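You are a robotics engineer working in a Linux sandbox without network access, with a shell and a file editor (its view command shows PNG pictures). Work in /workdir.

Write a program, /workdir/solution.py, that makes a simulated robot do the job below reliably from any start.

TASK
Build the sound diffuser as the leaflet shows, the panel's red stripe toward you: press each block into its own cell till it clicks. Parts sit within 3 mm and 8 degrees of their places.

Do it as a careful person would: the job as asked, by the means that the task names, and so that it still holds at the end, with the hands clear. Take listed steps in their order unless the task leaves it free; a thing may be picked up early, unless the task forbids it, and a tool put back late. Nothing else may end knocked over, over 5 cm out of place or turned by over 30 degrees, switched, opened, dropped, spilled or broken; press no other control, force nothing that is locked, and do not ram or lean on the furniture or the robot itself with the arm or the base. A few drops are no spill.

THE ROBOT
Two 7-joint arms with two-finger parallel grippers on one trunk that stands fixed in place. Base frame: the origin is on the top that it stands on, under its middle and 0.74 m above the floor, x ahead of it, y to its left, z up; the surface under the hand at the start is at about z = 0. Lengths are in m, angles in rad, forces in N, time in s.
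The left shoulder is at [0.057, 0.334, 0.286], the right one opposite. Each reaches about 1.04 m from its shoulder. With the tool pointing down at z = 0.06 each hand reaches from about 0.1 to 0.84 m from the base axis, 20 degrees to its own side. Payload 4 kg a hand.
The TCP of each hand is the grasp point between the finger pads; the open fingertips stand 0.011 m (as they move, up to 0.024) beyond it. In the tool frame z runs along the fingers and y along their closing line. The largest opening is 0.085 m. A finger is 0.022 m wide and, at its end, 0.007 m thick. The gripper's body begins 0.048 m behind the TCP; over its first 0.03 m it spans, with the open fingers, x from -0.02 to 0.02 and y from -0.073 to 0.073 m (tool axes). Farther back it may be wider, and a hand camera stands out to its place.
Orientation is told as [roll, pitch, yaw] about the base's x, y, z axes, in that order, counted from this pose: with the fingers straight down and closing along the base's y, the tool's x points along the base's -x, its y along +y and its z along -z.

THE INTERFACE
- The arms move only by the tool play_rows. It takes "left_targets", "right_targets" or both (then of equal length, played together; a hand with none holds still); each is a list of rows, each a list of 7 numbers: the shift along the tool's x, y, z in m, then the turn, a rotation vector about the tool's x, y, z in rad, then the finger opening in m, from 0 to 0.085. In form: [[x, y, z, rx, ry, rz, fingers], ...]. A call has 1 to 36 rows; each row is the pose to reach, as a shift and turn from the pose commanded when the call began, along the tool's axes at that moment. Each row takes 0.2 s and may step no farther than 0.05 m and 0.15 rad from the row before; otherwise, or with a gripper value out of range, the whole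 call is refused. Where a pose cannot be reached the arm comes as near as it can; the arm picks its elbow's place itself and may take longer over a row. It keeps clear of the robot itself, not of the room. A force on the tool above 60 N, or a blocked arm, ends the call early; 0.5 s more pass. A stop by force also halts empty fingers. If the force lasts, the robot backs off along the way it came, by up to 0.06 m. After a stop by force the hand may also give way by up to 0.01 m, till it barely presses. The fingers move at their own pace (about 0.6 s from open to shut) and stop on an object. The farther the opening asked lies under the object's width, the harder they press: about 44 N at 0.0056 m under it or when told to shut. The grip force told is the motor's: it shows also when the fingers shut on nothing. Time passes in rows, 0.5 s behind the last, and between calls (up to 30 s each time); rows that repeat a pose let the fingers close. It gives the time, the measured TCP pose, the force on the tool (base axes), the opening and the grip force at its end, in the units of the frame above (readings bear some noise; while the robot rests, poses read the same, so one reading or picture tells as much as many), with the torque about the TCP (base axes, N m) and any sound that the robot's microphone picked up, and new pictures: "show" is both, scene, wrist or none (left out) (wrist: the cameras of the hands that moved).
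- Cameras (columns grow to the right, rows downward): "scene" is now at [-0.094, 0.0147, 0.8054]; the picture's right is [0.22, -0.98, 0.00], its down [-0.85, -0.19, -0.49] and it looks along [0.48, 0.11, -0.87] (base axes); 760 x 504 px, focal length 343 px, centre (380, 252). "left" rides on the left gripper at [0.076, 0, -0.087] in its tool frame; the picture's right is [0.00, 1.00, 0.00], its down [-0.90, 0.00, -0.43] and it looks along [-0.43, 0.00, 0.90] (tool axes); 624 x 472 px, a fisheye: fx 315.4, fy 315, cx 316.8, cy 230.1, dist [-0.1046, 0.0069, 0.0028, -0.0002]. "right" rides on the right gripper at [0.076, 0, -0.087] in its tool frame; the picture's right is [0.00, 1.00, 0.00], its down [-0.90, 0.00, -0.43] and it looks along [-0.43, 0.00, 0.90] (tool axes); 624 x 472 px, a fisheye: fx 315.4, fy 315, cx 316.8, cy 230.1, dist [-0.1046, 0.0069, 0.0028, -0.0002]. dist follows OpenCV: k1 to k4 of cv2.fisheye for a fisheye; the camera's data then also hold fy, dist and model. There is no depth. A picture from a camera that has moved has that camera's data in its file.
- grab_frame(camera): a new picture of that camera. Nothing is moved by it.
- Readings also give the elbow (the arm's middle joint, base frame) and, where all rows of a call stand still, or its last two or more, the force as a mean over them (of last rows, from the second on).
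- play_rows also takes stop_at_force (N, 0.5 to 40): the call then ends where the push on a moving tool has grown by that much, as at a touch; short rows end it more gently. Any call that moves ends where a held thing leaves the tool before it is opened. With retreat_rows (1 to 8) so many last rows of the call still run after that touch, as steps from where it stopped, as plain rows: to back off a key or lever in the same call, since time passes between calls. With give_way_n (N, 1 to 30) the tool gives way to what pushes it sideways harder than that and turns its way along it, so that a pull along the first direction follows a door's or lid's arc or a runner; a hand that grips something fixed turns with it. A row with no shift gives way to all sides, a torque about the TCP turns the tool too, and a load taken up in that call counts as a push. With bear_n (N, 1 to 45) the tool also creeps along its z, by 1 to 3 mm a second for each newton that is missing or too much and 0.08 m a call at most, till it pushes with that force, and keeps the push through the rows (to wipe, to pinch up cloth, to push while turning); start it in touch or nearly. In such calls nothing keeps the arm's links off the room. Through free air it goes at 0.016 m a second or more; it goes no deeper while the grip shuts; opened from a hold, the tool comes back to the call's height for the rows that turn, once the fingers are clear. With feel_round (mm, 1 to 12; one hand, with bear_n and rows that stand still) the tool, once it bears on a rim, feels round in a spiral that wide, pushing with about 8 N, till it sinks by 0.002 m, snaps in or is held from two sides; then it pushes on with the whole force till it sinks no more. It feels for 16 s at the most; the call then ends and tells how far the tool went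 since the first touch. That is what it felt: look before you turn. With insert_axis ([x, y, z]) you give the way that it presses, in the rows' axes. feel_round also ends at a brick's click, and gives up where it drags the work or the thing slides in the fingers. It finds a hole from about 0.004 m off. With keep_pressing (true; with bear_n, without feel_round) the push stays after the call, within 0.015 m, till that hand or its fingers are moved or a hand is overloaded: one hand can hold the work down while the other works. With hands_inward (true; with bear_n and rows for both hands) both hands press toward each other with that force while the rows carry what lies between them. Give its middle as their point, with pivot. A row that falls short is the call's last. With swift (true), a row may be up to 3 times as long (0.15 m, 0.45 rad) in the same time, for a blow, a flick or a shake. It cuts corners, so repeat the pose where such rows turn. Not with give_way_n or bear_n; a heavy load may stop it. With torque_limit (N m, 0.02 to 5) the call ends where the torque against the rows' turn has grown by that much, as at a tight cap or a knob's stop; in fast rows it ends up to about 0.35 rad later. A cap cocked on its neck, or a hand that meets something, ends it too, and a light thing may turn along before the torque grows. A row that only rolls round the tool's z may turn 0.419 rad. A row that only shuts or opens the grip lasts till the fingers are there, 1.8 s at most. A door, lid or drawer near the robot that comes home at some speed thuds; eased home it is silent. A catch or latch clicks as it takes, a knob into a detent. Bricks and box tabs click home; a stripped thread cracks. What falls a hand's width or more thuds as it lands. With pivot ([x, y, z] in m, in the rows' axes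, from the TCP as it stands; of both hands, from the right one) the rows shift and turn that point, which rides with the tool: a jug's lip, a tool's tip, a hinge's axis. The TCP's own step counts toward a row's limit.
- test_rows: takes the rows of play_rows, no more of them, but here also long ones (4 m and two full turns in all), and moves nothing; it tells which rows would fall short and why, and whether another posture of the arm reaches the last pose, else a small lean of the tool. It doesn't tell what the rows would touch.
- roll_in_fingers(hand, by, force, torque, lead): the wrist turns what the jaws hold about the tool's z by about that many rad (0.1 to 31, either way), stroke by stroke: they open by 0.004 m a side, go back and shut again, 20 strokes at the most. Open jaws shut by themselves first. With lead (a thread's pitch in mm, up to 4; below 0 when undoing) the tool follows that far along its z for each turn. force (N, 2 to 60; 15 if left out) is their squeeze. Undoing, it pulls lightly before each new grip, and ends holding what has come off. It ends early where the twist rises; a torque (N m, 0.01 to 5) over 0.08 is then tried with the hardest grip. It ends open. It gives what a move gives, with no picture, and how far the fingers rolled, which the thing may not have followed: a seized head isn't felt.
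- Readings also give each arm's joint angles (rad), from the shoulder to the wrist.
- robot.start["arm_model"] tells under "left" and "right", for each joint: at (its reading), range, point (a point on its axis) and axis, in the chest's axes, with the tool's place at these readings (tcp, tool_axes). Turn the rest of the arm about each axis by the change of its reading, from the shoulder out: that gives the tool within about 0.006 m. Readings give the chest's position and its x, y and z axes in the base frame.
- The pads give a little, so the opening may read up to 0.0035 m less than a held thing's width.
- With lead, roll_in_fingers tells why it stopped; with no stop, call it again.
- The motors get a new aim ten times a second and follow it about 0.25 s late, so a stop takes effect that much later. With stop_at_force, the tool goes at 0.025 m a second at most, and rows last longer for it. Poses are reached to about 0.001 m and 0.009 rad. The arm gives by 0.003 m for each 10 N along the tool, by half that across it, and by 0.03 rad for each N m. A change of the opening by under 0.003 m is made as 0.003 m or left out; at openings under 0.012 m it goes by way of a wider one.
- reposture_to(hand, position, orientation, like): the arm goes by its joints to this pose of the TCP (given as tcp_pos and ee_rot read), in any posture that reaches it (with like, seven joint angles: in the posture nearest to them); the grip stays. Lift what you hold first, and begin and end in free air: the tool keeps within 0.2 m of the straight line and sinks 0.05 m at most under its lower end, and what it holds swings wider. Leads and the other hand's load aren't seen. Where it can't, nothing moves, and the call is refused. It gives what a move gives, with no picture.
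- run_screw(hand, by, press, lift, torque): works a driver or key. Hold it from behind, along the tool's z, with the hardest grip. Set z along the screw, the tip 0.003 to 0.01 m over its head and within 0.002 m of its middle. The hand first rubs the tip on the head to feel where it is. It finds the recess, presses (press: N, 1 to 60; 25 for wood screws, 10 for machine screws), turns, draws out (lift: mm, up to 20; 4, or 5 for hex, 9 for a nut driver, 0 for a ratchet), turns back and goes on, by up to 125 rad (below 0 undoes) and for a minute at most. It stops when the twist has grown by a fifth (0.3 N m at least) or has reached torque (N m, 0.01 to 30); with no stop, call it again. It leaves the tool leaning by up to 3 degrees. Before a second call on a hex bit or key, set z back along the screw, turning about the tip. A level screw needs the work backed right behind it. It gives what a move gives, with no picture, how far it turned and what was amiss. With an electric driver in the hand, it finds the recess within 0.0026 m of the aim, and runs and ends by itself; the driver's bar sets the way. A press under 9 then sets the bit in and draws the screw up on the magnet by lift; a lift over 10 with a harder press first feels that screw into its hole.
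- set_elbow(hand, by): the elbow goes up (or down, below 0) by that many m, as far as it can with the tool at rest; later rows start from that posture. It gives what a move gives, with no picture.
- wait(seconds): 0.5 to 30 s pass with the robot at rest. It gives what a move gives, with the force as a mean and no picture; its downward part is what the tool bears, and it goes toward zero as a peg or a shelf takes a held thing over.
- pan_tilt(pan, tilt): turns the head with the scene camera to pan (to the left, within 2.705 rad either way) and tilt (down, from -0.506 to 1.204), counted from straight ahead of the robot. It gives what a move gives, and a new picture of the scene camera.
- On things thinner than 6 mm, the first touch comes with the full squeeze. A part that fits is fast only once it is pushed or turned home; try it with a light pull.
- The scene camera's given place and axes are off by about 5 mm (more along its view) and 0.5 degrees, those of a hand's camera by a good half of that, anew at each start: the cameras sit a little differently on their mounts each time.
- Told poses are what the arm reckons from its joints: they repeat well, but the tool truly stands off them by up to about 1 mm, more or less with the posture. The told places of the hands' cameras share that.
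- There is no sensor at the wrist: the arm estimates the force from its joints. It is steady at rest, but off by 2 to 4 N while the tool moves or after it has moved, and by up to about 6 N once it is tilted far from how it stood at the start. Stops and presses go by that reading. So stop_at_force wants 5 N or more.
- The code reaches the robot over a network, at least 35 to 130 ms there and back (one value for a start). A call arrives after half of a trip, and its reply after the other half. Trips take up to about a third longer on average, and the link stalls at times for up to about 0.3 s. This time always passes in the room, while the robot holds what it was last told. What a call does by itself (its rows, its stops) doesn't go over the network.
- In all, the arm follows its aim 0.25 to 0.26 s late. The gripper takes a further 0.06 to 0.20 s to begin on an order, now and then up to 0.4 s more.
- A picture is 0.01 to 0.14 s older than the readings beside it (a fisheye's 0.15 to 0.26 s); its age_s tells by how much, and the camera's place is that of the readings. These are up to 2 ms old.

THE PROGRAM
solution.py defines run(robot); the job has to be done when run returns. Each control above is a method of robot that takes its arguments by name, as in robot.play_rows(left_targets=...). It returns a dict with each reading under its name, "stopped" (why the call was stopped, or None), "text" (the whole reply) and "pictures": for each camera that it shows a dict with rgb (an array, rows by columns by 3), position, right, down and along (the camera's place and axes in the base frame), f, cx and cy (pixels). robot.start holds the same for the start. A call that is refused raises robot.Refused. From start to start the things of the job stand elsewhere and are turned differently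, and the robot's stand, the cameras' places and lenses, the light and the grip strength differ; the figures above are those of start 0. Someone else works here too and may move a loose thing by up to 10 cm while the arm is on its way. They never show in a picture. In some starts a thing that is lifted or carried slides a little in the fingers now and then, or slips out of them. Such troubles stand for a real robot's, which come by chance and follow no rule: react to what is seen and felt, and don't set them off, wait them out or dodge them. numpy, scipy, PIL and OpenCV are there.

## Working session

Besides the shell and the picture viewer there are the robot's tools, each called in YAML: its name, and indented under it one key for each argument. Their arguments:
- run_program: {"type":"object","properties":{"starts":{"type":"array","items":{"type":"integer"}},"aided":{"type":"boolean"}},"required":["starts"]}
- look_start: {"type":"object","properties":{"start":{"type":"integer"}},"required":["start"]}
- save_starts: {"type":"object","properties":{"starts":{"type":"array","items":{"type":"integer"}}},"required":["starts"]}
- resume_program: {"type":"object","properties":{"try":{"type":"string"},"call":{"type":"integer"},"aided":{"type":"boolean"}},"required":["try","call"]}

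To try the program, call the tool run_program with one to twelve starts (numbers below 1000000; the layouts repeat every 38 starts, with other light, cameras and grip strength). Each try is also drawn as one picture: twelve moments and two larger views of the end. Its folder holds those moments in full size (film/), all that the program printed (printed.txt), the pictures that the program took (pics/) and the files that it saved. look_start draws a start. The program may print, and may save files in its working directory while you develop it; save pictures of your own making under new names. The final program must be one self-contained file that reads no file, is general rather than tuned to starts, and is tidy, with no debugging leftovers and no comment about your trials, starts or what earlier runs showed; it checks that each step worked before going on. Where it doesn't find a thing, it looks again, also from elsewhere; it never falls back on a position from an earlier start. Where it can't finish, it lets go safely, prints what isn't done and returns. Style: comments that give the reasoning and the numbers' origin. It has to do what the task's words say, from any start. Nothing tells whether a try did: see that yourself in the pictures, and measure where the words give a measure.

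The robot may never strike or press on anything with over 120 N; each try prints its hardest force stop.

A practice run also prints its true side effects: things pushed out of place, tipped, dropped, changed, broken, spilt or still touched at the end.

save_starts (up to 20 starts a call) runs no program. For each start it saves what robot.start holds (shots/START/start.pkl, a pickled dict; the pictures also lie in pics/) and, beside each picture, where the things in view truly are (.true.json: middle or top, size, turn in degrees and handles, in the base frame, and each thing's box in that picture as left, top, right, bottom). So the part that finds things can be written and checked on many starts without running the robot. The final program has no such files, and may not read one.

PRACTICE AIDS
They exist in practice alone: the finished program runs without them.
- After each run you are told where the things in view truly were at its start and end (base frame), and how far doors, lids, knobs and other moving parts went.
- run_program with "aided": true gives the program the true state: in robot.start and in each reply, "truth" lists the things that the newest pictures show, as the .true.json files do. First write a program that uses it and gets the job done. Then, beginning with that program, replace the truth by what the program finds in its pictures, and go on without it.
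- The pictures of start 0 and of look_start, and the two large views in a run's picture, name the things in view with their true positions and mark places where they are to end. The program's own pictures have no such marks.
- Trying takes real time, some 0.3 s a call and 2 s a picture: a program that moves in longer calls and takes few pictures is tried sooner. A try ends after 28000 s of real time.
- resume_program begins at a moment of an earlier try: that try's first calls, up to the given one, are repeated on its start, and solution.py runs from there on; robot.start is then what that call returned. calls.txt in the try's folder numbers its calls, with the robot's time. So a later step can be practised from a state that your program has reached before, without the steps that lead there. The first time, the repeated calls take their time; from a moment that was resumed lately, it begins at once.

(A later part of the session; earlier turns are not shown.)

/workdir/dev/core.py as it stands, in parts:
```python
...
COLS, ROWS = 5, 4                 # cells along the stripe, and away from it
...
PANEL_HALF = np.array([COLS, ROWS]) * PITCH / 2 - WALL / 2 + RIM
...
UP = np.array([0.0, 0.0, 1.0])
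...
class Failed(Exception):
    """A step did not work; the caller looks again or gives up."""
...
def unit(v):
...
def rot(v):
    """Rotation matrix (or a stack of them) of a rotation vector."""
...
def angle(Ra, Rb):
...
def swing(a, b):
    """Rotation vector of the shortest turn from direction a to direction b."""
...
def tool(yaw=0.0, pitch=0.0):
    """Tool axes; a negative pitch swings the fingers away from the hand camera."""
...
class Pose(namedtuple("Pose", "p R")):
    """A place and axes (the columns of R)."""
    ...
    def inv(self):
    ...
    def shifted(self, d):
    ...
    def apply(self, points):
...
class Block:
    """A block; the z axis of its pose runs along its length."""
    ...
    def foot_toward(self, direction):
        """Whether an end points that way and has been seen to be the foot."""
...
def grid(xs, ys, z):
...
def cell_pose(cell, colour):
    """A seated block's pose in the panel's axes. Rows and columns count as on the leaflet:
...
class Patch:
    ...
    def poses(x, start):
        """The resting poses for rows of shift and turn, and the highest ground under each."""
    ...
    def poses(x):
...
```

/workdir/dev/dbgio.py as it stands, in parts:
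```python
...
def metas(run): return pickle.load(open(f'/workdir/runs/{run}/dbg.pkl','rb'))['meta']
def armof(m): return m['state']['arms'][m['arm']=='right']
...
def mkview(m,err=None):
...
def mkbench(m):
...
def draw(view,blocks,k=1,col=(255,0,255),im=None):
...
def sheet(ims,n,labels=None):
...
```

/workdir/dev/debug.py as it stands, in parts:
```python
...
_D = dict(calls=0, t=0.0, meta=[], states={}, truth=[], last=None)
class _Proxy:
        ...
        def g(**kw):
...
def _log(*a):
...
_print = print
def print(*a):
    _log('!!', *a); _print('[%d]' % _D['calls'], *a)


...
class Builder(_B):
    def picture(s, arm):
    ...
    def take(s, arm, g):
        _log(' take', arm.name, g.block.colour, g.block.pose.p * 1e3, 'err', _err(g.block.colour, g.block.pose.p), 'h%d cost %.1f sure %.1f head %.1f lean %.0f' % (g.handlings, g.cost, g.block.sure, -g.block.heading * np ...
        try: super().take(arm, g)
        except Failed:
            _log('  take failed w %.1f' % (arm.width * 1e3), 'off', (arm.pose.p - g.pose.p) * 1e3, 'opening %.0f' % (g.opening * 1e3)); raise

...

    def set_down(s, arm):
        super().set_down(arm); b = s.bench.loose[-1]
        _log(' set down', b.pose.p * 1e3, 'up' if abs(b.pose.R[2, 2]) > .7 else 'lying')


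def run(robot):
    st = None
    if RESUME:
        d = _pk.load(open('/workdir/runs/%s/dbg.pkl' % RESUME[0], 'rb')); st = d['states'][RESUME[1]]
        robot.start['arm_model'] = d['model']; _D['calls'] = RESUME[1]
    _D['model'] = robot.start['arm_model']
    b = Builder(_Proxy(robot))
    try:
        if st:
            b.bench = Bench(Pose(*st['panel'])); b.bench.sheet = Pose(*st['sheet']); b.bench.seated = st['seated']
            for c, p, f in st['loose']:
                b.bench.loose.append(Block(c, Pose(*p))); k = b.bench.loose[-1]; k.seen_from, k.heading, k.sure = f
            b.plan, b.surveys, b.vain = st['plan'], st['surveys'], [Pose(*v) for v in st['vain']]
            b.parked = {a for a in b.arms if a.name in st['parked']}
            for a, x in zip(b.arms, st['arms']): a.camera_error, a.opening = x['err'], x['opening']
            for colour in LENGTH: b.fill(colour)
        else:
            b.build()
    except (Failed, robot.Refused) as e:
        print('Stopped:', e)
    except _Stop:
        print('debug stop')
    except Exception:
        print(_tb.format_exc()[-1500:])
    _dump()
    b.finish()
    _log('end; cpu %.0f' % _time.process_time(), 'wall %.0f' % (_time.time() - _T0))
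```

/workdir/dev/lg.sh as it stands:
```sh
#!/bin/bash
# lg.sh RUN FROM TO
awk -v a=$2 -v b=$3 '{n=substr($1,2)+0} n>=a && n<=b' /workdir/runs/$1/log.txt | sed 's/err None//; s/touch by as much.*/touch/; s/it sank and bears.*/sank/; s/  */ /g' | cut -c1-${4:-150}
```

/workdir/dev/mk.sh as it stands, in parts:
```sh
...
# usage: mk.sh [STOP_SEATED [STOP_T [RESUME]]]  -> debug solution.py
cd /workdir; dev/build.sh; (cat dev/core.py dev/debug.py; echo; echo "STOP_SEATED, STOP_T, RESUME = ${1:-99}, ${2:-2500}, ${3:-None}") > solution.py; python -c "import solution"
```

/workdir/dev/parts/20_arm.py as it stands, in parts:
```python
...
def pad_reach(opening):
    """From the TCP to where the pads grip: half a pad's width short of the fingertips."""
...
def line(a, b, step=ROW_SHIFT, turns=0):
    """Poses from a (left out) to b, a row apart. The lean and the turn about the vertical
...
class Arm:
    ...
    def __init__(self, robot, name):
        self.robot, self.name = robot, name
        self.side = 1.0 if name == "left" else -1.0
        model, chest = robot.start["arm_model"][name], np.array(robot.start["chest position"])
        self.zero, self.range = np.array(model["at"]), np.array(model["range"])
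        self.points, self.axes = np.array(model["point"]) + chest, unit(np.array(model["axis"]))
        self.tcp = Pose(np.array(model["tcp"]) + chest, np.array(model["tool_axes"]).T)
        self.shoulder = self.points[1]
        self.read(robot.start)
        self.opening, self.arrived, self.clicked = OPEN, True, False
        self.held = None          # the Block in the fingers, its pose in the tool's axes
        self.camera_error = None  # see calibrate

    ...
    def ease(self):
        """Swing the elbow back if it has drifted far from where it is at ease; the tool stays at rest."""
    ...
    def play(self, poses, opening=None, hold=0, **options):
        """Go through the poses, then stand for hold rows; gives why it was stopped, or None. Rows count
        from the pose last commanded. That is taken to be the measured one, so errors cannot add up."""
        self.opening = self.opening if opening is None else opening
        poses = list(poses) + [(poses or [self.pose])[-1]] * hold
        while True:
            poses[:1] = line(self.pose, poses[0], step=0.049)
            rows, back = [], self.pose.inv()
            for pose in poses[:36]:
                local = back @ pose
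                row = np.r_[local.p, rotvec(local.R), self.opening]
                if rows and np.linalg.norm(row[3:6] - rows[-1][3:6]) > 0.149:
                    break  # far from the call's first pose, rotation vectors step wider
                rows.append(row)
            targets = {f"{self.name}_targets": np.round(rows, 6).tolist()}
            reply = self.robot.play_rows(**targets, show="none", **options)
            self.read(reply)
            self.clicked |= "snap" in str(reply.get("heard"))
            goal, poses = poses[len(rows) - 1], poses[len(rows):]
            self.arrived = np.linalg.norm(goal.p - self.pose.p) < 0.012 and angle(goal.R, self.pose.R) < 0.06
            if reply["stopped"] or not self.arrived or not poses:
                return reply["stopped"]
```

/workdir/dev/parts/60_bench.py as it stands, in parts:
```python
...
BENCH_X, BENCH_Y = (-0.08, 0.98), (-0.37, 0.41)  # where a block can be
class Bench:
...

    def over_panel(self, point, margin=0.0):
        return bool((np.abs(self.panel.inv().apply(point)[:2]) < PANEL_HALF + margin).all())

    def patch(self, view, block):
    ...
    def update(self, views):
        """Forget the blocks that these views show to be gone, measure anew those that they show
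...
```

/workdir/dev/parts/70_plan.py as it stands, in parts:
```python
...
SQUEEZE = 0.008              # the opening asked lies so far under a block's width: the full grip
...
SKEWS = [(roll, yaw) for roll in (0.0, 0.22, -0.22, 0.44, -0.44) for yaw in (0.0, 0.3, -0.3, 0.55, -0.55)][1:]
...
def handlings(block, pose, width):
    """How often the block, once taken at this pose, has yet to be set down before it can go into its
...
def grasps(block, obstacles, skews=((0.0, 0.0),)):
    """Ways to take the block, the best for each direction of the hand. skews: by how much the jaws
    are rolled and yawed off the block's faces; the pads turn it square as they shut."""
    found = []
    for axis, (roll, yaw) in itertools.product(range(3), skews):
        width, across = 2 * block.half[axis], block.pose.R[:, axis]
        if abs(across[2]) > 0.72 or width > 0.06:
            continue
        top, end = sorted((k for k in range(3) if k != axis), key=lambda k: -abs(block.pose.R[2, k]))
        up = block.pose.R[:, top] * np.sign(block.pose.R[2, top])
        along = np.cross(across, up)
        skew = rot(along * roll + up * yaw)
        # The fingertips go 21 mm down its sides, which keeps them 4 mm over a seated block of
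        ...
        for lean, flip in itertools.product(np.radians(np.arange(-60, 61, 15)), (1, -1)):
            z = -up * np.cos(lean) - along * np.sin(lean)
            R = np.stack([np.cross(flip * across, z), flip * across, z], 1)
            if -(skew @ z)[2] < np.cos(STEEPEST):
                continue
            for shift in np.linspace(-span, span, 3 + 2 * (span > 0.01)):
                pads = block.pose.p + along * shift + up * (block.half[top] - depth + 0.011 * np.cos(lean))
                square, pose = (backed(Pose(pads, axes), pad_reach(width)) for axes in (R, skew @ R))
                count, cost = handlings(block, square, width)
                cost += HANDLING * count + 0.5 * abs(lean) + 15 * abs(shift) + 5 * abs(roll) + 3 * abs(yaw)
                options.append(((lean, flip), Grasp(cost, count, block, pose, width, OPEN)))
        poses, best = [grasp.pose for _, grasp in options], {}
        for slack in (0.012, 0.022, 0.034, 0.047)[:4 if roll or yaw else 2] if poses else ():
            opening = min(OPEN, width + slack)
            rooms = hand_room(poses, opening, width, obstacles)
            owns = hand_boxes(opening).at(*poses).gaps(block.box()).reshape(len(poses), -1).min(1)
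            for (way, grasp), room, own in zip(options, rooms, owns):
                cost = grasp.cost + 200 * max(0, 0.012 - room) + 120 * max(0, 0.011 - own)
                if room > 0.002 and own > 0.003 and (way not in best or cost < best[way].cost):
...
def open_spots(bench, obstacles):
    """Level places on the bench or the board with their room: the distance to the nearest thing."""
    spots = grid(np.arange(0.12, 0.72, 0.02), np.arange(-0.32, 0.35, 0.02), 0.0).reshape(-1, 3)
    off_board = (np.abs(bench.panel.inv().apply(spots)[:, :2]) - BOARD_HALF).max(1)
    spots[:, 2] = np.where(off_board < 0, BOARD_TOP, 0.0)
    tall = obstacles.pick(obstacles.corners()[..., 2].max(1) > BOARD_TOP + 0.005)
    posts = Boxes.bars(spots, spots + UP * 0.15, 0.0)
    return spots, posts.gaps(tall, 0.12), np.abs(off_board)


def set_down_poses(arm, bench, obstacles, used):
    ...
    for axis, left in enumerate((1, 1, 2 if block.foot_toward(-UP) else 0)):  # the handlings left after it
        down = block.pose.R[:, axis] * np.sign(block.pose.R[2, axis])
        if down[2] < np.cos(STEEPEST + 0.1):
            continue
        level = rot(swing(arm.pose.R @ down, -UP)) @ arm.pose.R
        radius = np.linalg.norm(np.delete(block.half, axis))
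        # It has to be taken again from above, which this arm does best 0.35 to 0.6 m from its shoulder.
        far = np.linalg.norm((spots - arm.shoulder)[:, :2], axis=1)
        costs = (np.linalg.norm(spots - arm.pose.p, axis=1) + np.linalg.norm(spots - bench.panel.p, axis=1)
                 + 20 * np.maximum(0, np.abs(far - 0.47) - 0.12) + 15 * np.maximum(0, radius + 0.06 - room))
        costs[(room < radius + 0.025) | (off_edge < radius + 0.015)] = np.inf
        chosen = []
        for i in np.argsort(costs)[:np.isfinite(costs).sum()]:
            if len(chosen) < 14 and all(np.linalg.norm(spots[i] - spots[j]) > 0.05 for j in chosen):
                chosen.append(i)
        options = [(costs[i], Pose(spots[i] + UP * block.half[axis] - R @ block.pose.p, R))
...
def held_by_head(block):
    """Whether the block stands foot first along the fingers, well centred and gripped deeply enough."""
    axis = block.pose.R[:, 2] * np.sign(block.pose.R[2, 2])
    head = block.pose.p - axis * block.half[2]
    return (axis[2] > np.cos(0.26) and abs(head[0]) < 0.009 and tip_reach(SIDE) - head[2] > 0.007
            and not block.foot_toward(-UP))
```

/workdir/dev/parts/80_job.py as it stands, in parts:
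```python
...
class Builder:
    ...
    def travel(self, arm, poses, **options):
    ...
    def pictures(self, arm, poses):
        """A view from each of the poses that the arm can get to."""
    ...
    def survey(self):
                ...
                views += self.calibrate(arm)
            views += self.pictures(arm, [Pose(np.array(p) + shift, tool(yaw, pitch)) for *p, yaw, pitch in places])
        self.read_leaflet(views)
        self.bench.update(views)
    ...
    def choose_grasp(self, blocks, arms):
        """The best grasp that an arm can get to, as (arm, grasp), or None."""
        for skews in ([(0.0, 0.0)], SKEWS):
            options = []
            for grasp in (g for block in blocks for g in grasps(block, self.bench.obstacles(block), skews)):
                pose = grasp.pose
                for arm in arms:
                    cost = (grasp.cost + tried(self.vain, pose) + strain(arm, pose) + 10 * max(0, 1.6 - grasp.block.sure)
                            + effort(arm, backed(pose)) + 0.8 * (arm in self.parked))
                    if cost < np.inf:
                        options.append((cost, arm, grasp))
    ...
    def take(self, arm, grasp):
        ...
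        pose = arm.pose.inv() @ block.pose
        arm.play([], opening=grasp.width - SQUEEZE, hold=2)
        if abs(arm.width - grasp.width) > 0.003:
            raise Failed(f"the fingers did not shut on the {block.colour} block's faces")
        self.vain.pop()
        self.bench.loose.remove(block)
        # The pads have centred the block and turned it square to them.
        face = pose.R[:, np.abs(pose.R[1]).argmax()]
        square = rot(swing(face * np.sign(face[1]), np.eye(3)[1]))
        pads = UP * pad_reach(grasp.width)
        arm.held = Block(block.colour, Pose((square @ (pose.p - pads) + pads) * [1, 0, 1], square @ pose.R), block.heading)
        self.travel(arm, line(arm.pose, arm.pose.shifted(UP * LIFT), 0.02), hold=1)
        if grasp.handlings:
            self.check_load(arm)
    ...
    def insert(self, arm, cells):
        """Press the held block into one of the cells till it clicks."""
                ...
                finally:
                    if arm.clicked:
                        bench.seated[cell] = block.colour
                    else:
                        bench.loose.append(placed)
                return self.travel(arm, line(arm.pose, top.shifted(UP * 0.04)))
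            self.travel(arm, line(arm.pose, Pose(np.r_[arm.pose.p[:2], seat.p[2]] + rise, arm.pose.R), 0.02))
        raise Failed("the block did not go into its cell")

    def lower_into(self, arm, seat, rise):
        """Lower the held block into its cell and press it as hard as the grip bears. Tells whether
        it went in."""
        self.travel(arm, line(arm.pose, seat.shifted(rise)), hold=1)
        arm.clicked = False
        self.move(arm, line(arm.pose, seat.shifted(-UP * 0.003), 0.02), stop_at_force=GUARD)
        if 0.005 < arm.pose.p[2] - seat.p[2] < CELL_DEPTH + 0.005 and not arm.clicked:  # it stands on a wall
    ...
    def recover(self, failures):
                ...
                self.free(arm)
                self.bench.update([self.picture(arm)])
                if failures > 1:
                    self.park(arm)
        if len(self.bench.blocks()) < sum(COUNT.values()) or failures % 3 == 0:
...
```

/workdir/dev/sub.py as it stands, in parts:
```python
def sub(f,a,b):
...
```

```bash
cd /workdir; dev/lg.sh 012_start40 100 195 | grep -v "fetch\|park"; echo; dev/lg.sh 012_start42 148 165;  dev/lg.sh 012_start42 395 412; echo; dev/lg.sh 012_start44 188 206; echo;  dev/lg.sh 012_start43 232 250; dev/lg.sh 012_start43 325 340;  dev/lg.sh 012_start43 390 404; dev/lg.sh 012_start43 436 470; dev/lg.sh 012_start43 616 628
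```

```text
[101 253] set down [500. 260. 15.] up
[103 255] take left white [501.3 259.2 15. ] h0 cost 0.0 sure 2.9 head 3.6 lean 0
[110 271] load shift [-0.5 -0.5 -1.7] turn 2.2 w 38.0 head 4.2 
[112 276] l 9.0 [504. 13.9 67.6] F [0.3 0.8 2.3] w 38.0 g 32 touch
[113 278] l 19.0 [503.7 13.5 65.8] F [-0.3 0.9 1.4] w 38.0 g 33 snap touch
[113 278] lowered True click True off seat [ 0.7 -0.6 1.8] block at [502.6 12.6 42. ]
[118 294] reposture_to l [320.1 499.3 319.7] F [-0.2 1.3 -0.4] w 84.9 g 0 None
[120 299] take left white [829.9 54.5 15. ] h0 cost 3.4 sure 2.6 head 0.3 lean 25
[123 307] take failed w 41.2 off [ 0.3 -0. 2.3] opening 85
[123 307] !! Trying again: the fingers did not shut on the white block's faces
[129 319] take left white [834.1 53.2 15. ] h0 cost 3.4 sure 3.1 head 0.7 lean 25
[132 327] take failed w 41.2 off [ 0.4 -0.7 2.7] opening 85
[132 327] !! Trying again: the fingers did not shut on the white block's faces
[138 341] take left white [837.1 53.3 15. ] h0 cost 4.5 sure 3.1 head 0.7 lean 25
[141 349] take failed w 41.6 off [ 0.4 -0.1 2.4] opening 85
[141 349] !! Trying again: the fingers did not shut on the white block's faces
[160 390] !! View left out: no way for the right arm
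[160 390] survey 2 plan True [5, 4, 5, 4] cpu 60
[162 407] reposture_to r [ 319.9 -500.1 319.6] F [-0.4 -0.7 1.5] w 84.9 g 0 None
[164 412] take left white [839.1 48.7 15. ] h0 cost 3.4 sure 2.7 head 1.6 lean 25
[167 422] take failed w 41.2 off [0. 0.3 2.3] opening 85
[167 422] !! Trying again: the fingers did not shut on the white block's faces
[174 436] take left white [840. 48. 15.] h0 cost 4.8 sure 2.4 head 2.6 lean 25
[177 445] take failed w 41.6 off [-0.1 0.3 2.2] opening 85
[177 445] !! Trying again: the fingers did not shut on the white block's faces
[183 456] take left white [841.9 46.2 15. ] h1 cost 6.5 sure 3.0 head 2.6 lean 30
[188 467] load shift [0.2 1.1 1.3] turn 2.3 w 38.0 head 2.6 
[190 470] load shift [ 0.2 0.2 -0.2] turn 0.1 w 38.0 head 2.6 
[192 474] l 7.0 [635.2 303.9 36.3] F [-1. -0.9 0.7] w 38.0 g 33 touch
[194 477] set down [640. 300. 15.] up

[149 339] load shift [-1.6 0.8 1. ] turn 2.0 w 38.2 head -1.2 
[151 342] load shift [-0. -0.3 -0.1] turn 0.4 w 38.2 head -2.4 
[153 345] l 7.0 [528.3 296.6 38. ] F [ 1.4 -1.6 1.9] w 38.2 g 26 touch
[155 348] set down [540. 280. 19.] lying
[155 348] fetch yellow [5, 4, 4, 4]
[156 350] !! Trying again: no way for the left arm
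[159 353] fetch yellow [5, 4, 4, 4]
[159 353] park left [-1.3 0.8 -1.4 1.9 0.5 0.8 -2.5]
[165 368] take right yellow [101.2 33.9 28. ] h2 cost 10.7 sure 1.9 head 0.8 lean 30
[396 821] load shift [-0.9 0.7 -0.2] turn 1.0 w 38.2 head 1.0 
[398 828] l 9.0 [334.5 -31.9 109.8] F [1.1 0.7 3.2] w 38.2 g 30 touch
[399 830] l 19.0 [334.5 -31.2 108.7] F [0.9 2.5 1.7] w 38.2 g 30 snap touch
[399 830] lowered True click True off seat [0.3 1.3 0.4] block at [333.5 -30.5 67. ]
[402 832] fetch teal [5, 4, 5, 4]
[404 837] !! Trying again: the teal block is no longer there
[405 837] fetch teal [5, 4, 4, 4]
[405 837] park left [ 1.3 0.9 -1. 1.2 0.6 1.5 -0.7]
[407 849] reposture_to l [319.5 500.2 320. ] F [ 0.9 -1.3 -0.2] w 85.0 g 0 None
[409 854] take right teal [801.2 -17.2 24.5] h1 cost 7.9 sure 1.9 head -0.0 lean 40

[188 424] l 19.0 [419.5 11.9 83.9] F [-1.6 -0.1 -0.3] w 37.9 g 35 snap touch
[188 424] lowered True click True off seat [-0.4 -0.3 0.7] block at [420.4 11.2 54.5]
[191 427] fetch yellow [5, 4, 4, 4]
[193 430] take left yellow [252.5 175. 19. ] h1 cost 7.1 sure 2.0 head 2.0 lean 30
[196 438] take failed w 30.5 off [-0.4 -0.3 -0.1] opening 60
[196 438] !! Trying again: the fingers did not shut on the yellow block's faces
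[199 441] fetch yellow [5, 4, 4, 4]
[201 444] take left yellow [259. 50.8 28. ] h1 cost 7.1 sure 1.9 head 0.3 lean 30
[206 453] load shift [-0.5 0.7 -0.8] turn 0.2 w 37.9 head 0.2 

[235 523] load shift [-4.4 -1.8 -1.1] turn 1.8 w 38.0 head 0.9 
[237 529] r 9.0 [503.6 -68.1 91.3] F [ 0. -2.4 -0.4] w 38.0 g 27 touch
[238 546] r feel [502.1 -68.1 84.3] F [ 0.5 -1.8 6.6] w 38.0 g 28 None
[239 549] r 19.0 [502.5 -66.3 70.3] F [-1.7 -3.3 22.3] w 38.0 g 28 snap None
[239 549] lowered True click True off seat [ -0.6 1.3 -12.4] block at [501.2 -74. 54.5]
[241 553] !! Trying again: the right arm was stopped on its way
[241 553] fetch teal [5, 4, 4, 4]
[243 554] take right teal [ 595.4 -102.5 49. ] h0 cost 0.0 sure 2.0 head 0.9 lean 0
[249 567] load shift [ 0.6 -0.9 -0.4] turn 1.4 w 38.0 head 2.9 
[326 706] load shift [ 1.3 0.9 -1.6] turn 1.3 w 38.0 head -7.4 
[330 715] load shift [ 2.2 -2.3 -0.1] turn 0.7 w 38.0 head -7.4 
[332 718] r 7.0 [159.3 202. 28.1] F [-0.2 -2. 0.6] w 38.0 g 27 touch
[334 721] set down [120. 200. 19.] lying
[334 721] fetch teal [5, 4, 4, 4]
[335 726] !! Trying again: no way for the right arm
[338 729] park right [ 0.7 1.5 -1. 0.2 0.1 2.1 2. ]
[340 740] reposture_to r [ 319.9 -499.6 320.4] F [ 0.3 -1.6 -2. ] w 85.3 g 0 None
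[340 740] fetch teal [5, 4, 4, 4]
[391 845] load shift [0. 0.1 0.1] turn 0.5 w 38.0 head -6.4 
[393 849] r 7.0 [171.7 81.3 88.4] F [ 0.9 -2.4 0.9] w 38.0 g 27 touch
[395 852] set down [160. 80. 49.] up
[395 852] fetch teal [5, 4, 5, 4]
[397 859] !! Trying again: the teal block is no longer there
[398 859] park right [ 0.2 -1.1 -1.2 2.1 -0.7 1.4 -1.1]
[400 870] reposture_to r [ 319.9 -499.5 320.3] F [ 0.9 -1.2 -0.2] w 85.3 g 0 None
[400 870] fetch teal [5, 4, 4, 4]
[402 874] take left teal [158.7 81.5 49. ] h2 cost 11.9 sure 1.8 head -6.4 lean 30
[438 947] load shift [-0.6 1.4 -0.3] turn 2.0 w 38.0 head 11.8 
[440 953] l 9.0 [502.8 51.5 116. ] F [-0.8 0.5 -0.3] w 38.0 g 28 touch
[441 971] l feel [503.1 48.4 108.6] F [5.4 3.4 5.8] w 38.0 g 27 None
[442 974] lowered True click False off seat [ 0.9 -5.1 -13. ] block at [501.2 52.5 67. ]
[444 977] !! Trying again: the left arm was stopped on its way
[447 980] park left [ 0.1 0.8 -1.1 1.3 0.7 1.5 0.5]
[448 984] fetch teal [5, 4, 5, 4]
[450 988] take left teal [503.8 53.3 68. ] h0 cost 0.0 sure 1.8 head 0.0 lean 0
[456 999] load shift [-0.4 0.5 -0.9] turn 1.3 w 38.5 head 0.6 
[458 1005] l 9.0 [503.6 51.5 109.2] F [1.7 0.8 1.1] w 38.0 g 27 touch
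[459 1007] l 19.0 [504.4 52.5 107.6] F [0.2 3.1 3. ] w 38.0 g 27 snap touch
[459 1007] lowered True click True off seat [0.6 1.8 0.6] block at [503.3 52. 67. ]
[462 1010] fetch teal [5, 4, 5, 4]
[464 1016] !! Trying again: the teal block is no longer there
[465 1016] fetch teal [5, 4, 4, 4]
[469 1036] take left teal [ 29.8 126.9 21.8] h1 cost 8.5 sure 2.0 head 0.2 lean 49
[619 1335] load shift [-0.4 0.6 0.4] turn 1.1 w 38.0 head 6.1 
[622 1345] l 19.0 [503.3 -34. 123.2] F [-2.1 3.6 22.5] w 38.0 g 28 snap None
[622 1345] lowered True click True off seat [ 0.5 -1.7 -10.4] block at [502.3 -31.2 79.5]
[624 1348] !! Trying again: the left arm was stopped on its way
[625 1348] fetch brown [5, 4, 4, 4]
[625 1348] park left [ 0.3 1. -1. 1.2 0.8 1.4 0.4]
[628 1356] take right brown [767.5 -83.2 28.2] h1 cost 6.3 sure 1.8 head 0.5 lean 29
```

```bash
cd /workdir; for n in 286 485 585 654; do dev/lg.sh 012_start39 $((n-12)) $((n+8)) 110 | grep -v "fetch\|park\|Trying"; echo; done; dev/lg.sh 012_start39 664 735 110 | grep -v "fetch\|park\|Trying\|load"; cd dev; (python t_replay.py 012_start43 012_start39 012_start40 > /tmp/r3.txt 2>&1 & python t_replay.py 012_start42 012_start44 012_start38 > /tmp/r0.txt 2>&1; wait); cat /tmp/r3.txt /tmp/r0.txt | cut -c5-
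```

```text
[274 589] r 9.0 [502.9 54. 110.1] F [-0.7 -0.9 0.3] w 37.8 g 38 touch
[275 592] r 19.0 [503.1 53.8 109.1] F [-0.5 -0.5 0.2] w 37.8 g 38 snap touch
[275 592] lowered True click True off seat [ 0.4 -1. 1.4] block at [502.5 56.3 67. ]
[280 598] take right teal [173.3 137.3 28. ] h2 cost 10.3 sure 1.9 head -1.6 lean 17
[285 607] load shift [-0.8 1.1 0.1] turn 0.8 w 37.8 head -1.4 
[286 610] r [175.9 117.8 116.2] F [-0.9 -1.2 -0.8] w 30.0 g 0 the held thing left the tool; the commanded pose
[292 624] take right teal [753.8 32.3 28.7] h1 cost 6.8 sure 2.0 head -0.4 lean 29

[478 1014] take left brown [777.1 -80.1 27.7] h2 cost 11.1 sure 1.9 head -0.8 lean 56
[483 1024] load shift [-0.3 0.2 -1.2] turn 2.3 w 37.8 head -0.8 
[485 1028] l [613.6 191. 103.1] F [0. 0.3 1. ] w 31.2 g 0 the held thing left the tool; the commanded pose is 
[490 1034] take left brown [656.8 77.6 28. ] h1 cost 6.6 sure 2.0 head 0.0 lean 30

[574 1200] load FIT NONE shift [0. 0. 0.] turn 0.0 w 37.8 head 3.2 
[576 1203] l 7.0 [151.7 -88.6 66.9] F [0. 0.5 1.9] w 37.8 g 42 touch
[578 1206] set down [ 140. -100. 61.5] up
[581 1213] take left brown [138.1 -99.8 61.5] h0 cost 0.0 sure 1.8 head 3.2 lean 0
[585 1222] l [138.1 -99.1 186.1] F [-0.6 -0.6 -0.8] w 30.4 g 0 the held thing left the tool; the commanded pos
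[585 1222] take failed w 30.4 off [ 0. 0.7 70.3] opening 60
[588 1234] reposture_to l [320. 500. 319.6] F [ 1.2 -0.3 -0.6] w 85.0 g 0 None
[590 1239] take left brown [137.6 -98.9 61.5] h0 cost 0.0 sure 1.8 head 0.0 lean 0

[642 1345] load shift [ 0.1 0.2 -1.8] turn 0.1 w 37.8 head 10.1 
[644 1351] l 9.0 [503.2 -29.8 139. ] F [-0.7 -1.3 1.8] w 37.8 g 42 touch
[645 1360] l feel [505.8 -30.3 137.7] F [-0.5 0. 0.6] w 37.8 g 42 snap sank
[645 1360] lowered True click True off seat [ 3. -1.5 6.7] block at [503. -28.9 79.5]
[650 1366] take left brown [540.5 179.6 52.9] h2 cost 11.6 sure 1.9 head -3.2 lean 61
[654 1375] l [540.3 195.5 164.8] F [ 0.4 -0.6 -0.5] w 28.1 g 0 the held thing left the tool; the commanded pos
[654 1375] take failed w 28.1 off [ 0.2 0.2 69.2] opening 60
[658 1382] take left brown [535. 190. 52.5] h0 cost 0.0 sure 1.9 head 0.0 lean 0

[667 1405] l [ 341.8 -166.2 233.9] F [0.2 0.1 1.2] w 30.4 g 1 thud the held thing left the tool; the commanded
[672 1415] take right brown [ 372. -266.4 19. ] h1 cost 6.5 sure 1.9 head 0.0 lean 30
[681 1433] r 7.0 [196.1 175.1 59.3] F [-0.2 -2.9 1.9] w 37.8 g 38 touch
[683 1436] set down [180. 180. 52.5] up
[686 1441] take right brown [179.3 179.4 52.5] h0 cost 0.0 sure 2.0 head 2.8 lean 0
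[692 1454] r [310.1 61. 261.1] F [-2.1 -1.5 0. ] w 30.0 g 0 thud the held thing left the tool; the commanded p
[709 1489] !! View left out: no way for the right arm
[709 1489] survey 2 plan True [5, 4, 4, 4] cpu 109
[711 1495] take right brown [252.2 209.1 20.2] h2 cost 10.3 sure 1.1 head -1.2 lean 29
[722 1518] r 7.0 [177.5 43.1 47.7] F [-1.2 0.6 1.3] w 37.8 g 34 touch
[724 1521] set down [180. 40. 28.] lying
[727 1526] take right brown [179.4 38.7 28. ] h1 cost 6.6 sure 2.0 head 1.4 lean 30
start43 12 38 survey 17
start43 23 106 load ~yellow [648.  62.  42.] 1.2 by 56
start43 24 113 hover ~yellow [649.  54.  28.] 1.9 by 17
start43 30 149 load ~yellow [589.  87.  28.] 1.1 by 13
start43 35 178 load ~yellow [578.  82.  28.] 1.8 by 12
start43 59 316 load ~teal [336. -33.  83.] 1.4 by 16
start43 60 318 hover ~teal [332. -31.  68.] 1.9 by 16
start43 75 391 load +teal [ -55. -124.   40.] 1.3
start43 76 397 hover -teal [ -91. -106.   36.] -0.4
start43 79 407 load +teal [ -53. -121.   40.] 1.3
start43 89 464 hover -teal [ -61. -149.   48.] 0.7
start39 12 39 survey 17
start39 18 76 load +white [365. 351.  19.] 1.4
start39 53 289 load +teal [115. 220.  19.] 2.0
start39 90 488 load +brown [658.  76.  28.] 1.9
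start39 111 586 hover +brown [138. -99.  62.] 1.8
start39 123 655 hover +brown [535. 177.  53.] 1.8
start39 124 658 hover ~brown [535. 190.  53.] 1.9 by 13
start39 126 668 load +brown [ 369. -265.   31.] 1.9
start39 127 672 hover ~brown [ 372. -266.   19.] 1.9 by 13
start39 131 693 hover +brown [252. 209.  19.] 1.8
start40 12 38 survey 17
start40 35 159 survey +teal [ -52. -122.   19.] 1.2
start40 45 211 hover -teal [ -40. -118.   40.] 0.7
start40 68 332 load +teal [ -57. -123.   19.] 1.3
start42 12 38 survey 17
start42 33 165 hover +teal [ -53. -120.   40.] 1.2
start42 78 404 hover -teal [ -62. -149.   48.] 0.6
start44 12 38 survey 17
start44 39 199 hover ~yellow [206. 183.  23.] 1.4 by 48
start44 40 201 hover ~yellow [189. 186.  19.] 1.9 by 17
start44 111 592 hover ~brown [113. 180.  53.] 1.9 by 7
start38 12 38 survey 18
start38 13 40 hover -white [300. 158.  25.] -0.3
start38 109 578 hover +brown [563. -55.  62.] 1.9
start38 110 580 hover ~brown [573. -59.  62.] 1.9 by 11
start38 117 601 survey +brown [634. -31.  28.] 1.9
start38 127 651 hover +brown [200. 243.  53.] 1.9
start38 141 721 load +brown [603. 204.  19.] 1.9
```

```bash
cd /workdir/dev; grep -h "commanded pose" /workdir/runs/012_start38/log.txt | head -2 | cut -c1-200; cat > t1.py <<'E'
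from dbgio import *
ims=[];lab=[]
for run,idx in (('012_start44',(38,39)),('012_start43',(23,24,59,75)),('012_start39',(132,139)),('012_start38',(138,))):
  M=metas(run)
  for i in idx:
    m=M[i]; v=mkview(m); B=mkbench(M[i+1]); a=armof(m)
    im=draw(v,B.loose)
    if a['held']: im=draw(v,[Block(a['held'][0],Pose(*a['pose'])@Pose(*a['held'][1]))],col=(0,255,0),im=im)
    ims.append(cv2.resize(im,None,fx=.7,fy=.7,interpolation=cv2.INTER_AREA)); lab.append((run[-2:],i,m['call'],m['tag'],m['arm']))
sheet(ims,3,lab)
E
python t1.py
```

```text
[48 139]     r 9.0 [337.7  11.4  65.6] F [-1.4 -0.9 -0.8] w 38.1 g 26 snap touch by as much as was asked; the commanded pose now lies o
[61 162]     r 9.0 [379.   53.6  66.9] F [0.4 0.2 3.2] w 38.1 g 26  touch by as much as was asked; the commanded pose now lies o
```

View /workdir/dev/v.jpg

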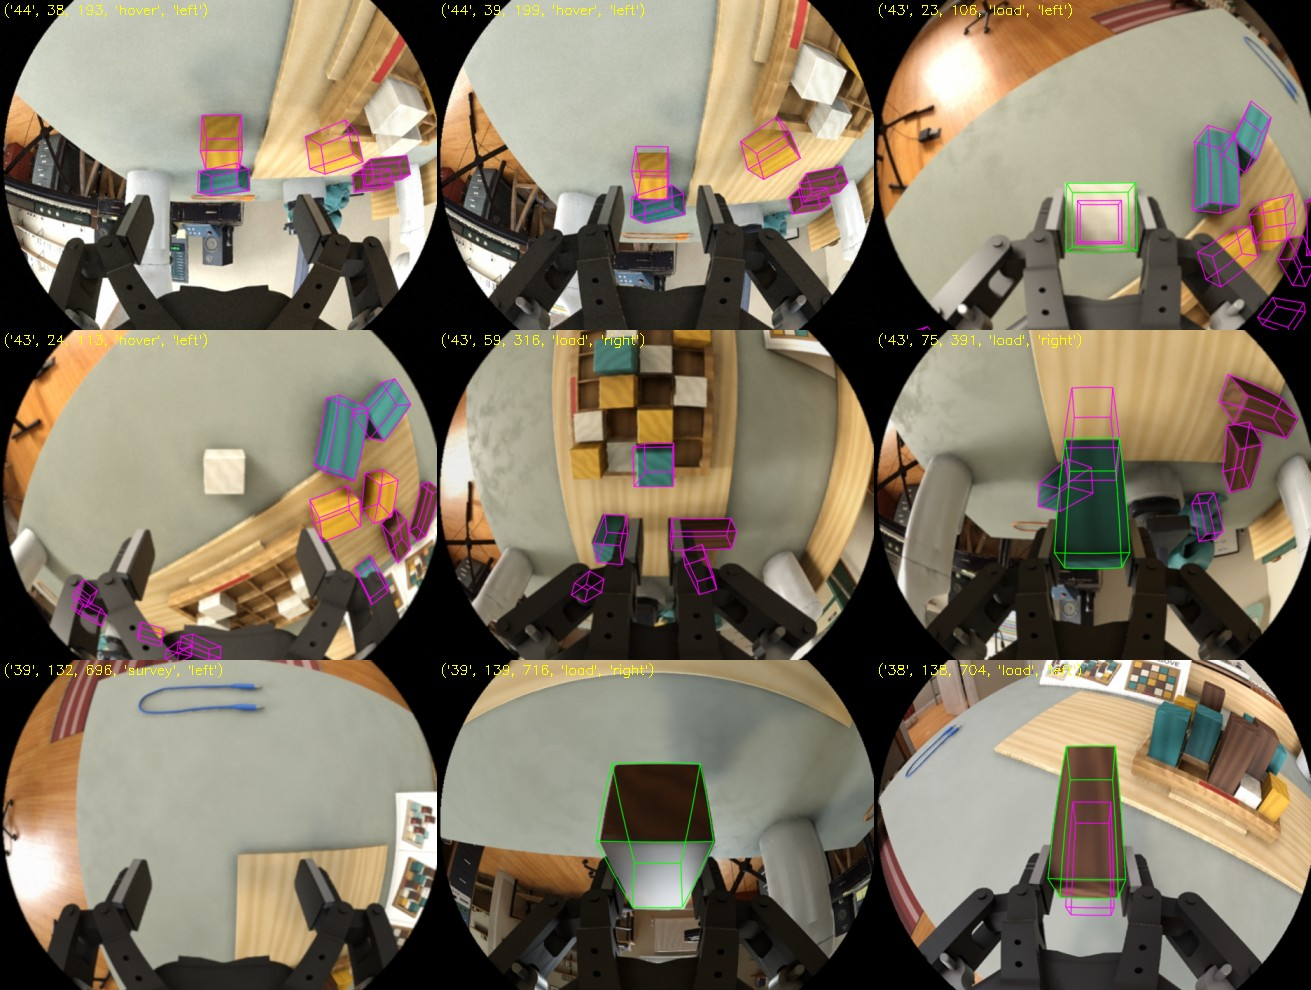

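```bash
cd /workdir/dev; cat > e1.py <<'E'
from sub import sub
A='parts/20_arm.py'; J='parts/80_job.py'; P='parts/70_plan.py'; B='parts/60_bench.py'
sub(A,'''        self.held = None          #''','''        self.give = np.zeros(3)   # by how much a push holds the tool off its commanded place
        self.held = None          #''')
sub(A,'''        from the pose last commanded. That is taken to be the measured one, so errors cannot add up."""''','''        from the pose last commanded. Unless the tool is pushing, that is taken to be the measured one,
        so errors cannot add up."""''')
sub(A,'''            poses[:1] = line(self.pose, poses[0], step=0.049)
            rows, back = [], self.pose.inv()
''','''            aim = self.pose.shifted(self.give)
            poses[:1] = line(aim, poses[0], step=0.049)
            rows, back = [], aim.inv()
''')
sub(A,'''            self.arrived = np.linalg.norm(goal.p - self.pose.p) < 0.012 and angle(goal.R, self.pose.R) < 0.06
''','''            short = goal.p - self.pose.p
            self.arrived = np.linalg.norm(short) < 0.012 and angle(goal.R, self.pose.R) < 0.06
            self.give = short * ("stop_at_force" in options and not reply["stopped"] and np.linalg.norm(short) > 0.004)
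''')
sub(P,'''                count, cost = handlings(block, square, width)
''','''                count, cost = handlings(block, square, width)
                count = max(count, int(bool(roll or yaw)))  # it may stay askew, and then has to be set down
''')
sub(P,'''    """Whether the block stands foot first along the fingers, well centred and gripped deeply enough."""''','''    """Whether the block stands foot first along the fingers, square to the pads, well centred and
    gripped deeply enough."""''')
sub(P,'''            and not block.foot_toward(-UP))''','''            and np.abs(block.pose.R[1]).max() > np.cos(0.04) and not block.foot_toward(-UP))''')
sub(P,'''    spots = grid(np.arange(0.12, 0.72, 0.02), np.arange(-0.32, 0.35, 0.02), 0.0).reshape(-1, 3)
''','''    spots = grid(np.arange(0.12, 0.72, 0.02), np.arange(-0.32, 0.31, 0.02), 0.0).reshape(-1, 3)
''')
sub(P,'''    found = []
    for axis, left in''','''    # A block that slips should neither fall among the seated ones nor off the bench's open edge.
    way = arm.pose.p + (spots - arm.pose.p) * np.linspace(0, 1, 12)[:, None, None]
    length = np.linalg.norm(spots - arm.pose.p, axis=1)
    carry = length * (1 + 3 * bench.over_panel(way, 0.03).mean(0)) + 8 * np.maximum(0, spots[:, 1] - BENCH_Y[1] + 0.17)
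    found = []
    for axis, left in''')
sub(P,'''        costs = (np.linalg.norm(spots - arm.pose.p, axis=1) + np.linalg.norm(spots - bench.panel.p, axis=1)
''','''        costs = (carry + np.linalg.norm(spots - bench.panel.p, axis=1)
''')
sub(B,'''    def over_panel(self, point, margin=0.0):
        return bool((np.abs(self.panel.inv().apply(point)[:2]) < PANEL_HALF + margin).all())
''','''    def over_panel(self, points, margin=0.0):
        return (np.abs(self.panel.inv().apply(points)[..., :2]) < PANEL_HALF + margin).all(-1)

    def cell_under(self, block):
        """The cell that the block stands in, or None."""
        near = lambda cell: np.linalg.norm((self.panel @ cell_pose(cell, block.colour)).p - block.pose.p) < 0.006
        return next(filter(near, itertools.product(range(ROWS), range(COLS))), None)
''')
sub(J,'''            views += self.pictures(arm, [Pose(np.array(p) + shift, tool(yaw, pitch)) for *p, yaw, pitch in places])
''','''            views += self.pictures(arm, [Pose(p + shift * [1, arm.side, 1], tool(yaw, pitch)) for *p, yaw, pitch in places])
''')
sub(J,'10 * max(0, 1.6 - grasp.block.sure)','25 * max(0, 1.6 - grasp.block.sure)')
sub(J,'''        for skews in ([(0.0, 0.0)], SKEWS):
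''','''        for arm in arms:
            arm.ease()
        for skews in ([(0.0, 0.0)], SKEWS):
''')
sub(J,'''        arm.play([], opening=grasp.width - SQUEEZE, hold=2)
        if abs(arm.width - grasp.width) > 0.003:
            raise Failed(f"the fingers did not shut on the {block.colour} block's faces")
        self.vain.pop()
        self.bench.loose.remove(block)
        # The pads have centred the block and turned it square to them.
        face = pose.R[:, np.abs(pose.R[1]).argmax()]
        square = rot(swing(face * np.sign(face[1]), np.eye(3)[1]))
        pads = UP * pad_reach(grasp.width)
''','''        arm.play([], opening=grasp.width - SQUEEZE, hold=2)
        # The pads centre the block and turn it square to them, unless friction locks it askew
        # first. Each rad of that adds a pad's width to the opening.
        face = pose.R[:, np.abs(pose.R[1]).argmax()]
        skew, locked = swing(face * np.sign(face[1]), np.eye(3)[1]), (arm.width - grasp.width) / 0.022
        if not -0.14 < locked < min(0.35, 0.14 + np.linalg.norm(skew)):
            raise Failed(f"the fingers did not shut on the {block.colour} block's faces")
        self.vain.pop()
        self.bench.loose.remove(block)
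        square = rot(unit(skew) * max(0, np.linalg.norm(skew) - max(0, locked - 0.03)))
        pads = UP * pad_reach(grasp.width)
''')
sub(J,'''        self.travel(arm, line(arm.pose, seat.shifted(rise)), hold=1)
        arm.clicked = False
''','''        self.travel(arm, line(arm.pose, seat.shifted(rise)), hold=1)
''')
sub(J,'''                    if arm.clicked:
                        bench.seated[cell] = block.colour
                    else:
                        bench.loose.append(placed)
''','''                    bench.loose.append(placed)
                    self.note_click(arm)
''')
sub(J,'''    def lower_into(self''','''    def note_click(self, arm):
        """After a click, count the block that stands in a cell as seated."""
        for block in list(self.bench.loose) if arm.clicked else []:
            if cell := self.bench.cell_under(block):
                self.bench.loose.remove(block)
                self.bench.seated[cell] = block.colour
        arm.clicked = False

    def lower_into(self''')
sub(J,'''                self.bench.update([self.picture(arm)])
''','''                self.bench.update([self.picture(arm)])
                self.note_click(arm)  # one that slips just over its cell may click in by itself
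''')
sub('debug.py','''    def set_down(s, arm):''','''    def insert(s, arm, cells):
        _D['drop'] = _rng.random() < DROP and _D.get('drops', 0) < 6
        try: super().insert(arm, cells)
        finally: _D['drop'] = False

    def move(s, arm, poses, **o):
        if _D.get('drop') and arm.held and 'stop_at_force' not in o and len(poses) > 3:
            over = [i for i, p in enumerate(poses) if s.bench.over_panel((p @ arm.held.pose).p, 0.01)]
            if over:
                _D['drop'] = False; _D['drops'] = _D.get('drops', 0) + 1; k = _rng.choice(over)
                arm.play(poses[:k + 1]); _log('  TEST DROP', arm.held.colour, (arm.pose @ arm.held.pose).p * 1e3)
                arm.play(poses[k + 1:k + 4], opening=0.046, hold=1); arm.play([], opening=0.03, hold=2); arm.held = None
                raise Failed('test drop')
        return super().move(arm, poses, **o)

    def set_down(s, arm):''')
sub('debug.py','''    _D['model'] = robot.start['arm_model']
''','''    _D['model'] = robot.start['arm_model']
    global _rng; _rng = np.random.default_rng(int(robot.start['pictures']['scene']['rgb'].sum()))
''')
sub('debug.py','np.degrees(np.arccos(-g.pose.R[2, 2]))','np.degrees(np.arccos(min(1, -g.pose.R[2, 2])))')
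sub('debug.py','''    _log('!!', *a); _print('[%d]' % _D['calls'], *a)''','''    _log('!!', *a)
    if not str(a[0]).startswith(('Trying', 'View')): _print('[%d]' % _D['calls'], *a)''')
E
python e1.py; sed -i 's/STOP_SEATED, STOP_T, RESUME = .*None}"/STOP_SEATED, STOP_T, DROP, RESUME = ${1:-99}, ${2:-3000}, ${3:-0}, ${4:-None}"/' mk.sh; cat mk.sh; ./mk.sh; (timeout 550 python t_fake.py 0 1 2 4 5 8 9 11 12 13 14 15 16 17 18 19 20 > /tmp/f1.txt 2>&1 &  timeout 550 python t_fake.py 21 22 23 24 25 26 27 28 29 30 31 32 33 34 35 36 37 > /tmp/f2.txt 2>&1; wait); cat /tmp/f1.txt /tmp/f2.txt | sed 's/parks.*calls/calls/' | uniq -c | cut -c6-
```

```text
#!/bin/bash
# usage: mk.sh [STOP_SEATED [STOP_T [RESUME]]]  -> debug solution.py
cd /workdir; dev/build.sh; (cat dev/core.py dev/debug.py; echo; echo "STOP_SEATED, STOP_T, DROP, RESUME = ${1:-99}, ${2:-3000}, ${3:-0}, ${4:-None}") > solution.py; python -c "import solution"
24 Trying again: no brown block is in sight and in reach
 1 STOP a brown block cannot be placed
 1 0 seated 16 takes 28 calls 590 t 1732 cpu 14
 1 1 seated 17 takes 35 calls 416 t 1017 cpu 18
24 Trying again: no brown block is in sight and in reach
 1 STOP a brown block cannot be placed
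 1 2 seated 16 takes 32 calls 638 t 1895 cpu 23
 1 4 seated 17 takes 34 calls 404 t 962 cpu 13
24 Trying again: no brown block is in sight and in reach
 1 STOP a brown block cannot be placed
 1 5 seated 16 takes 32 calls 631 t 1836 cpu 30
 1 8 seated 17 takes 37 calls 439 t 1073 cpu 19
24 Trying again: no brown block is in sight and in reach
 1 STOP a brown block cannot be placed
 1 9 seated 16 takes 30 calls 618 t 1844 cpu 21
24 Trying again: no brown block is in sight and in reach
 1 STOP a brown block cannot be placed
 1 11 seated 16 takes 32 calls 632 t 1826 cpu 19
24 Trying again: no brown block is in sight and in reach
 1 STOP a brown block cannot be placed
 1 12 seated 16 takes 35 calls 660 t 1910 cpu 25
 1    !! falls short left [0.45  0.217 0.037]
 1 Trying again: the fingers touched something on their way down
 1    !! falls short left [0.436 0.241 0.086]
24 Trying again: no brown block is in sight and in reach
 1 STOP a brown block cannot be placed
 1 13 seated 16 takes 36 calls 685 t 2000 cpu 41
 1 Trying again: no way for the left arm
 1 14 seated 17 takes 41 calls 481 t 1147 cpu 28
 1    !! falls short left [0.662 0.089 0.098]
 1 Trying again: the left arm was stopped on its way
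 1    !! falls short left [0.662 0.089 0.099]
 1 15 seated 17 takes 36 calls 429 t 1055 cpu 19
24 Trying again: no brown block is in sight and in reach
 1 STOP a brown block cannot be placed
 1 16 seated 16 takes 29 calls 596 t 1733 cpu 19
 1 17 seated 17 takes 33 calls 392 t 948 cpu 14
 1 18 seated 17 takes 37 calls 432 t 1034 cpu 14
 1 19 seated 17 takes 41 calls 480 t 1149 cpu 30
 1 Trying again: no teal block is in sight and in reach
24 Trying again: no brown block is in sight and in reach
 1 STOP a brown block cannot be placed
 1 20 seated 16 takes 36 calls 695 t 2036 cpu 26
24 Trying again: no brown block is in sight and in reach
 1 STOP a brown block cannot be placed
 1 21 seated 16 takes 37 calls 681 t 1928 cpu 21
 2 Trying again: no brown block is in sight and in reach
 1    !! falls short left [ 0.162 -0.172  0.174]
 1 Trying again: the fingers touched something on their way down
 1    !! falls short left [0.378 0.11  0.344]
 1 Trying again: the left arm was stopped on its way
 1    !! falls short left [0.331 0.358 0.325]
 1 Trying again: the left arm was stopped on its way
 1 22 seated 17 takes 38 calls 460 t 1135 cpu 20
 1 Trying again: no yellow block is in sight and in reach
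 1 STOP a yellow block cannot be placed
 1 23 seated 8 takes 36 calls 438 t 1012 cpu 23
24 Trying again: no brown block is in sight and in reach
 1 STOP a brown block cannot be placed
 1 24 seated 16 takes 32 calls 632 t 1842 cpu 18
 1 25 seated 17 takes 39 calls 458 t 1129 cpu 20
 1    !! falls short right [0.213 0.198 0.19 ]
 1 Trying again: the right arm was stopped on its way
 1    !! falls short right [ 0.286 -0.284  0.279]
 1 View left out: the right arm was stopped on its way
24 Trying again: no brown block is in sight and in reach
 1 STOP a brown block cannot be placed
 1 26 seated 16 takes 32 calls 642 t 1878 cpu 28
 1 27 seated 17 takes 37 calls 441 t 1085 cpu 21
 1    !! falls short left [ 0.162 -0.171  0.174]
 1 Trying again: the fingers touched something on their way down
 1    !! falls short left [0.377 0.11  0.344]
 1 Trying again: the left arm was stopped on its way
 1    !! falls short left [0.331 0.358 0.325]
 1 Trying again: the left arm was stopped on its way
 1 28 seated 17 takes 37 calls 438 t 1050 cpu 17
 1 29 seated 17 takes 37 calls 436 t 1033 cpu 17
 1 30 seated 17 takes 41 calls 479 t 1144 cpu 20
 1 31 seated 17 takes 39 calls 459 t 1104 cpu 13
 1    !! falls short left [0.567 0.251 0.109]
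 1 Trying again: the fingers touched something on their way down
 1 View left out: no way for the left arm
24 Trying again: no brown block is in sight and in reach
 1 STOP a brown block cannot be placed
 1 32 seated 16 takes 36 calls 677 t 1983 cpu 27
24 Trying again: no brown block is in sight and in reach
 1 STOP a brown block cannot be placed
 1 33 seated 16 takes 32 calls 625 t 1831 cpu 19
 1    !! falls short left [0.42  0.2   0.092]
 1 Trying again: the left arm was stopped on its way
 1    !! falls short left [0.42  0.2   0.093]
 1    !! falls short left [0.405 0.225 0.054]
 1 Trying again: the fingers touched something on their way down
 1    !! falls short left [0.39  0.251 0.106]
 1    !! falls short left [0.391 0.248 0.1  ]
24 Trying again: no brown block is in sight and in reach
 1 STOP a brown block cannot be placed
 1 34 seated 16 takes 39 calls 720 t 2088 cpu 27
 1    !! falls short left [ 0.182 -0.054  0.046]
 1 Trying again: the fingers touched something on their way down
 1    !! falls short left [ 0.197 -0.012  0.124]
24 Trying again: no brown block is in sight and in reach
 1 STOP a brown block cannot be placed
 1 35 seated 16 takes 31 calls 635 t 1911 cpu 21
 1    !! falls short left [0.48  0.2   0.056]
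 1 Trying again: the left arm was stopped on its way
 1    !! falls short left [0.48  0.2   0.056]
 1 36 seated 17 takes 37 calls 442 t 1073 cpu 13
24 Trying again: no brown block is in sight and in reach
 1 STOP a brown block cannot be placed
 1 37 seated 16 takes 33 calls 642 t 1894 cpu 23
```

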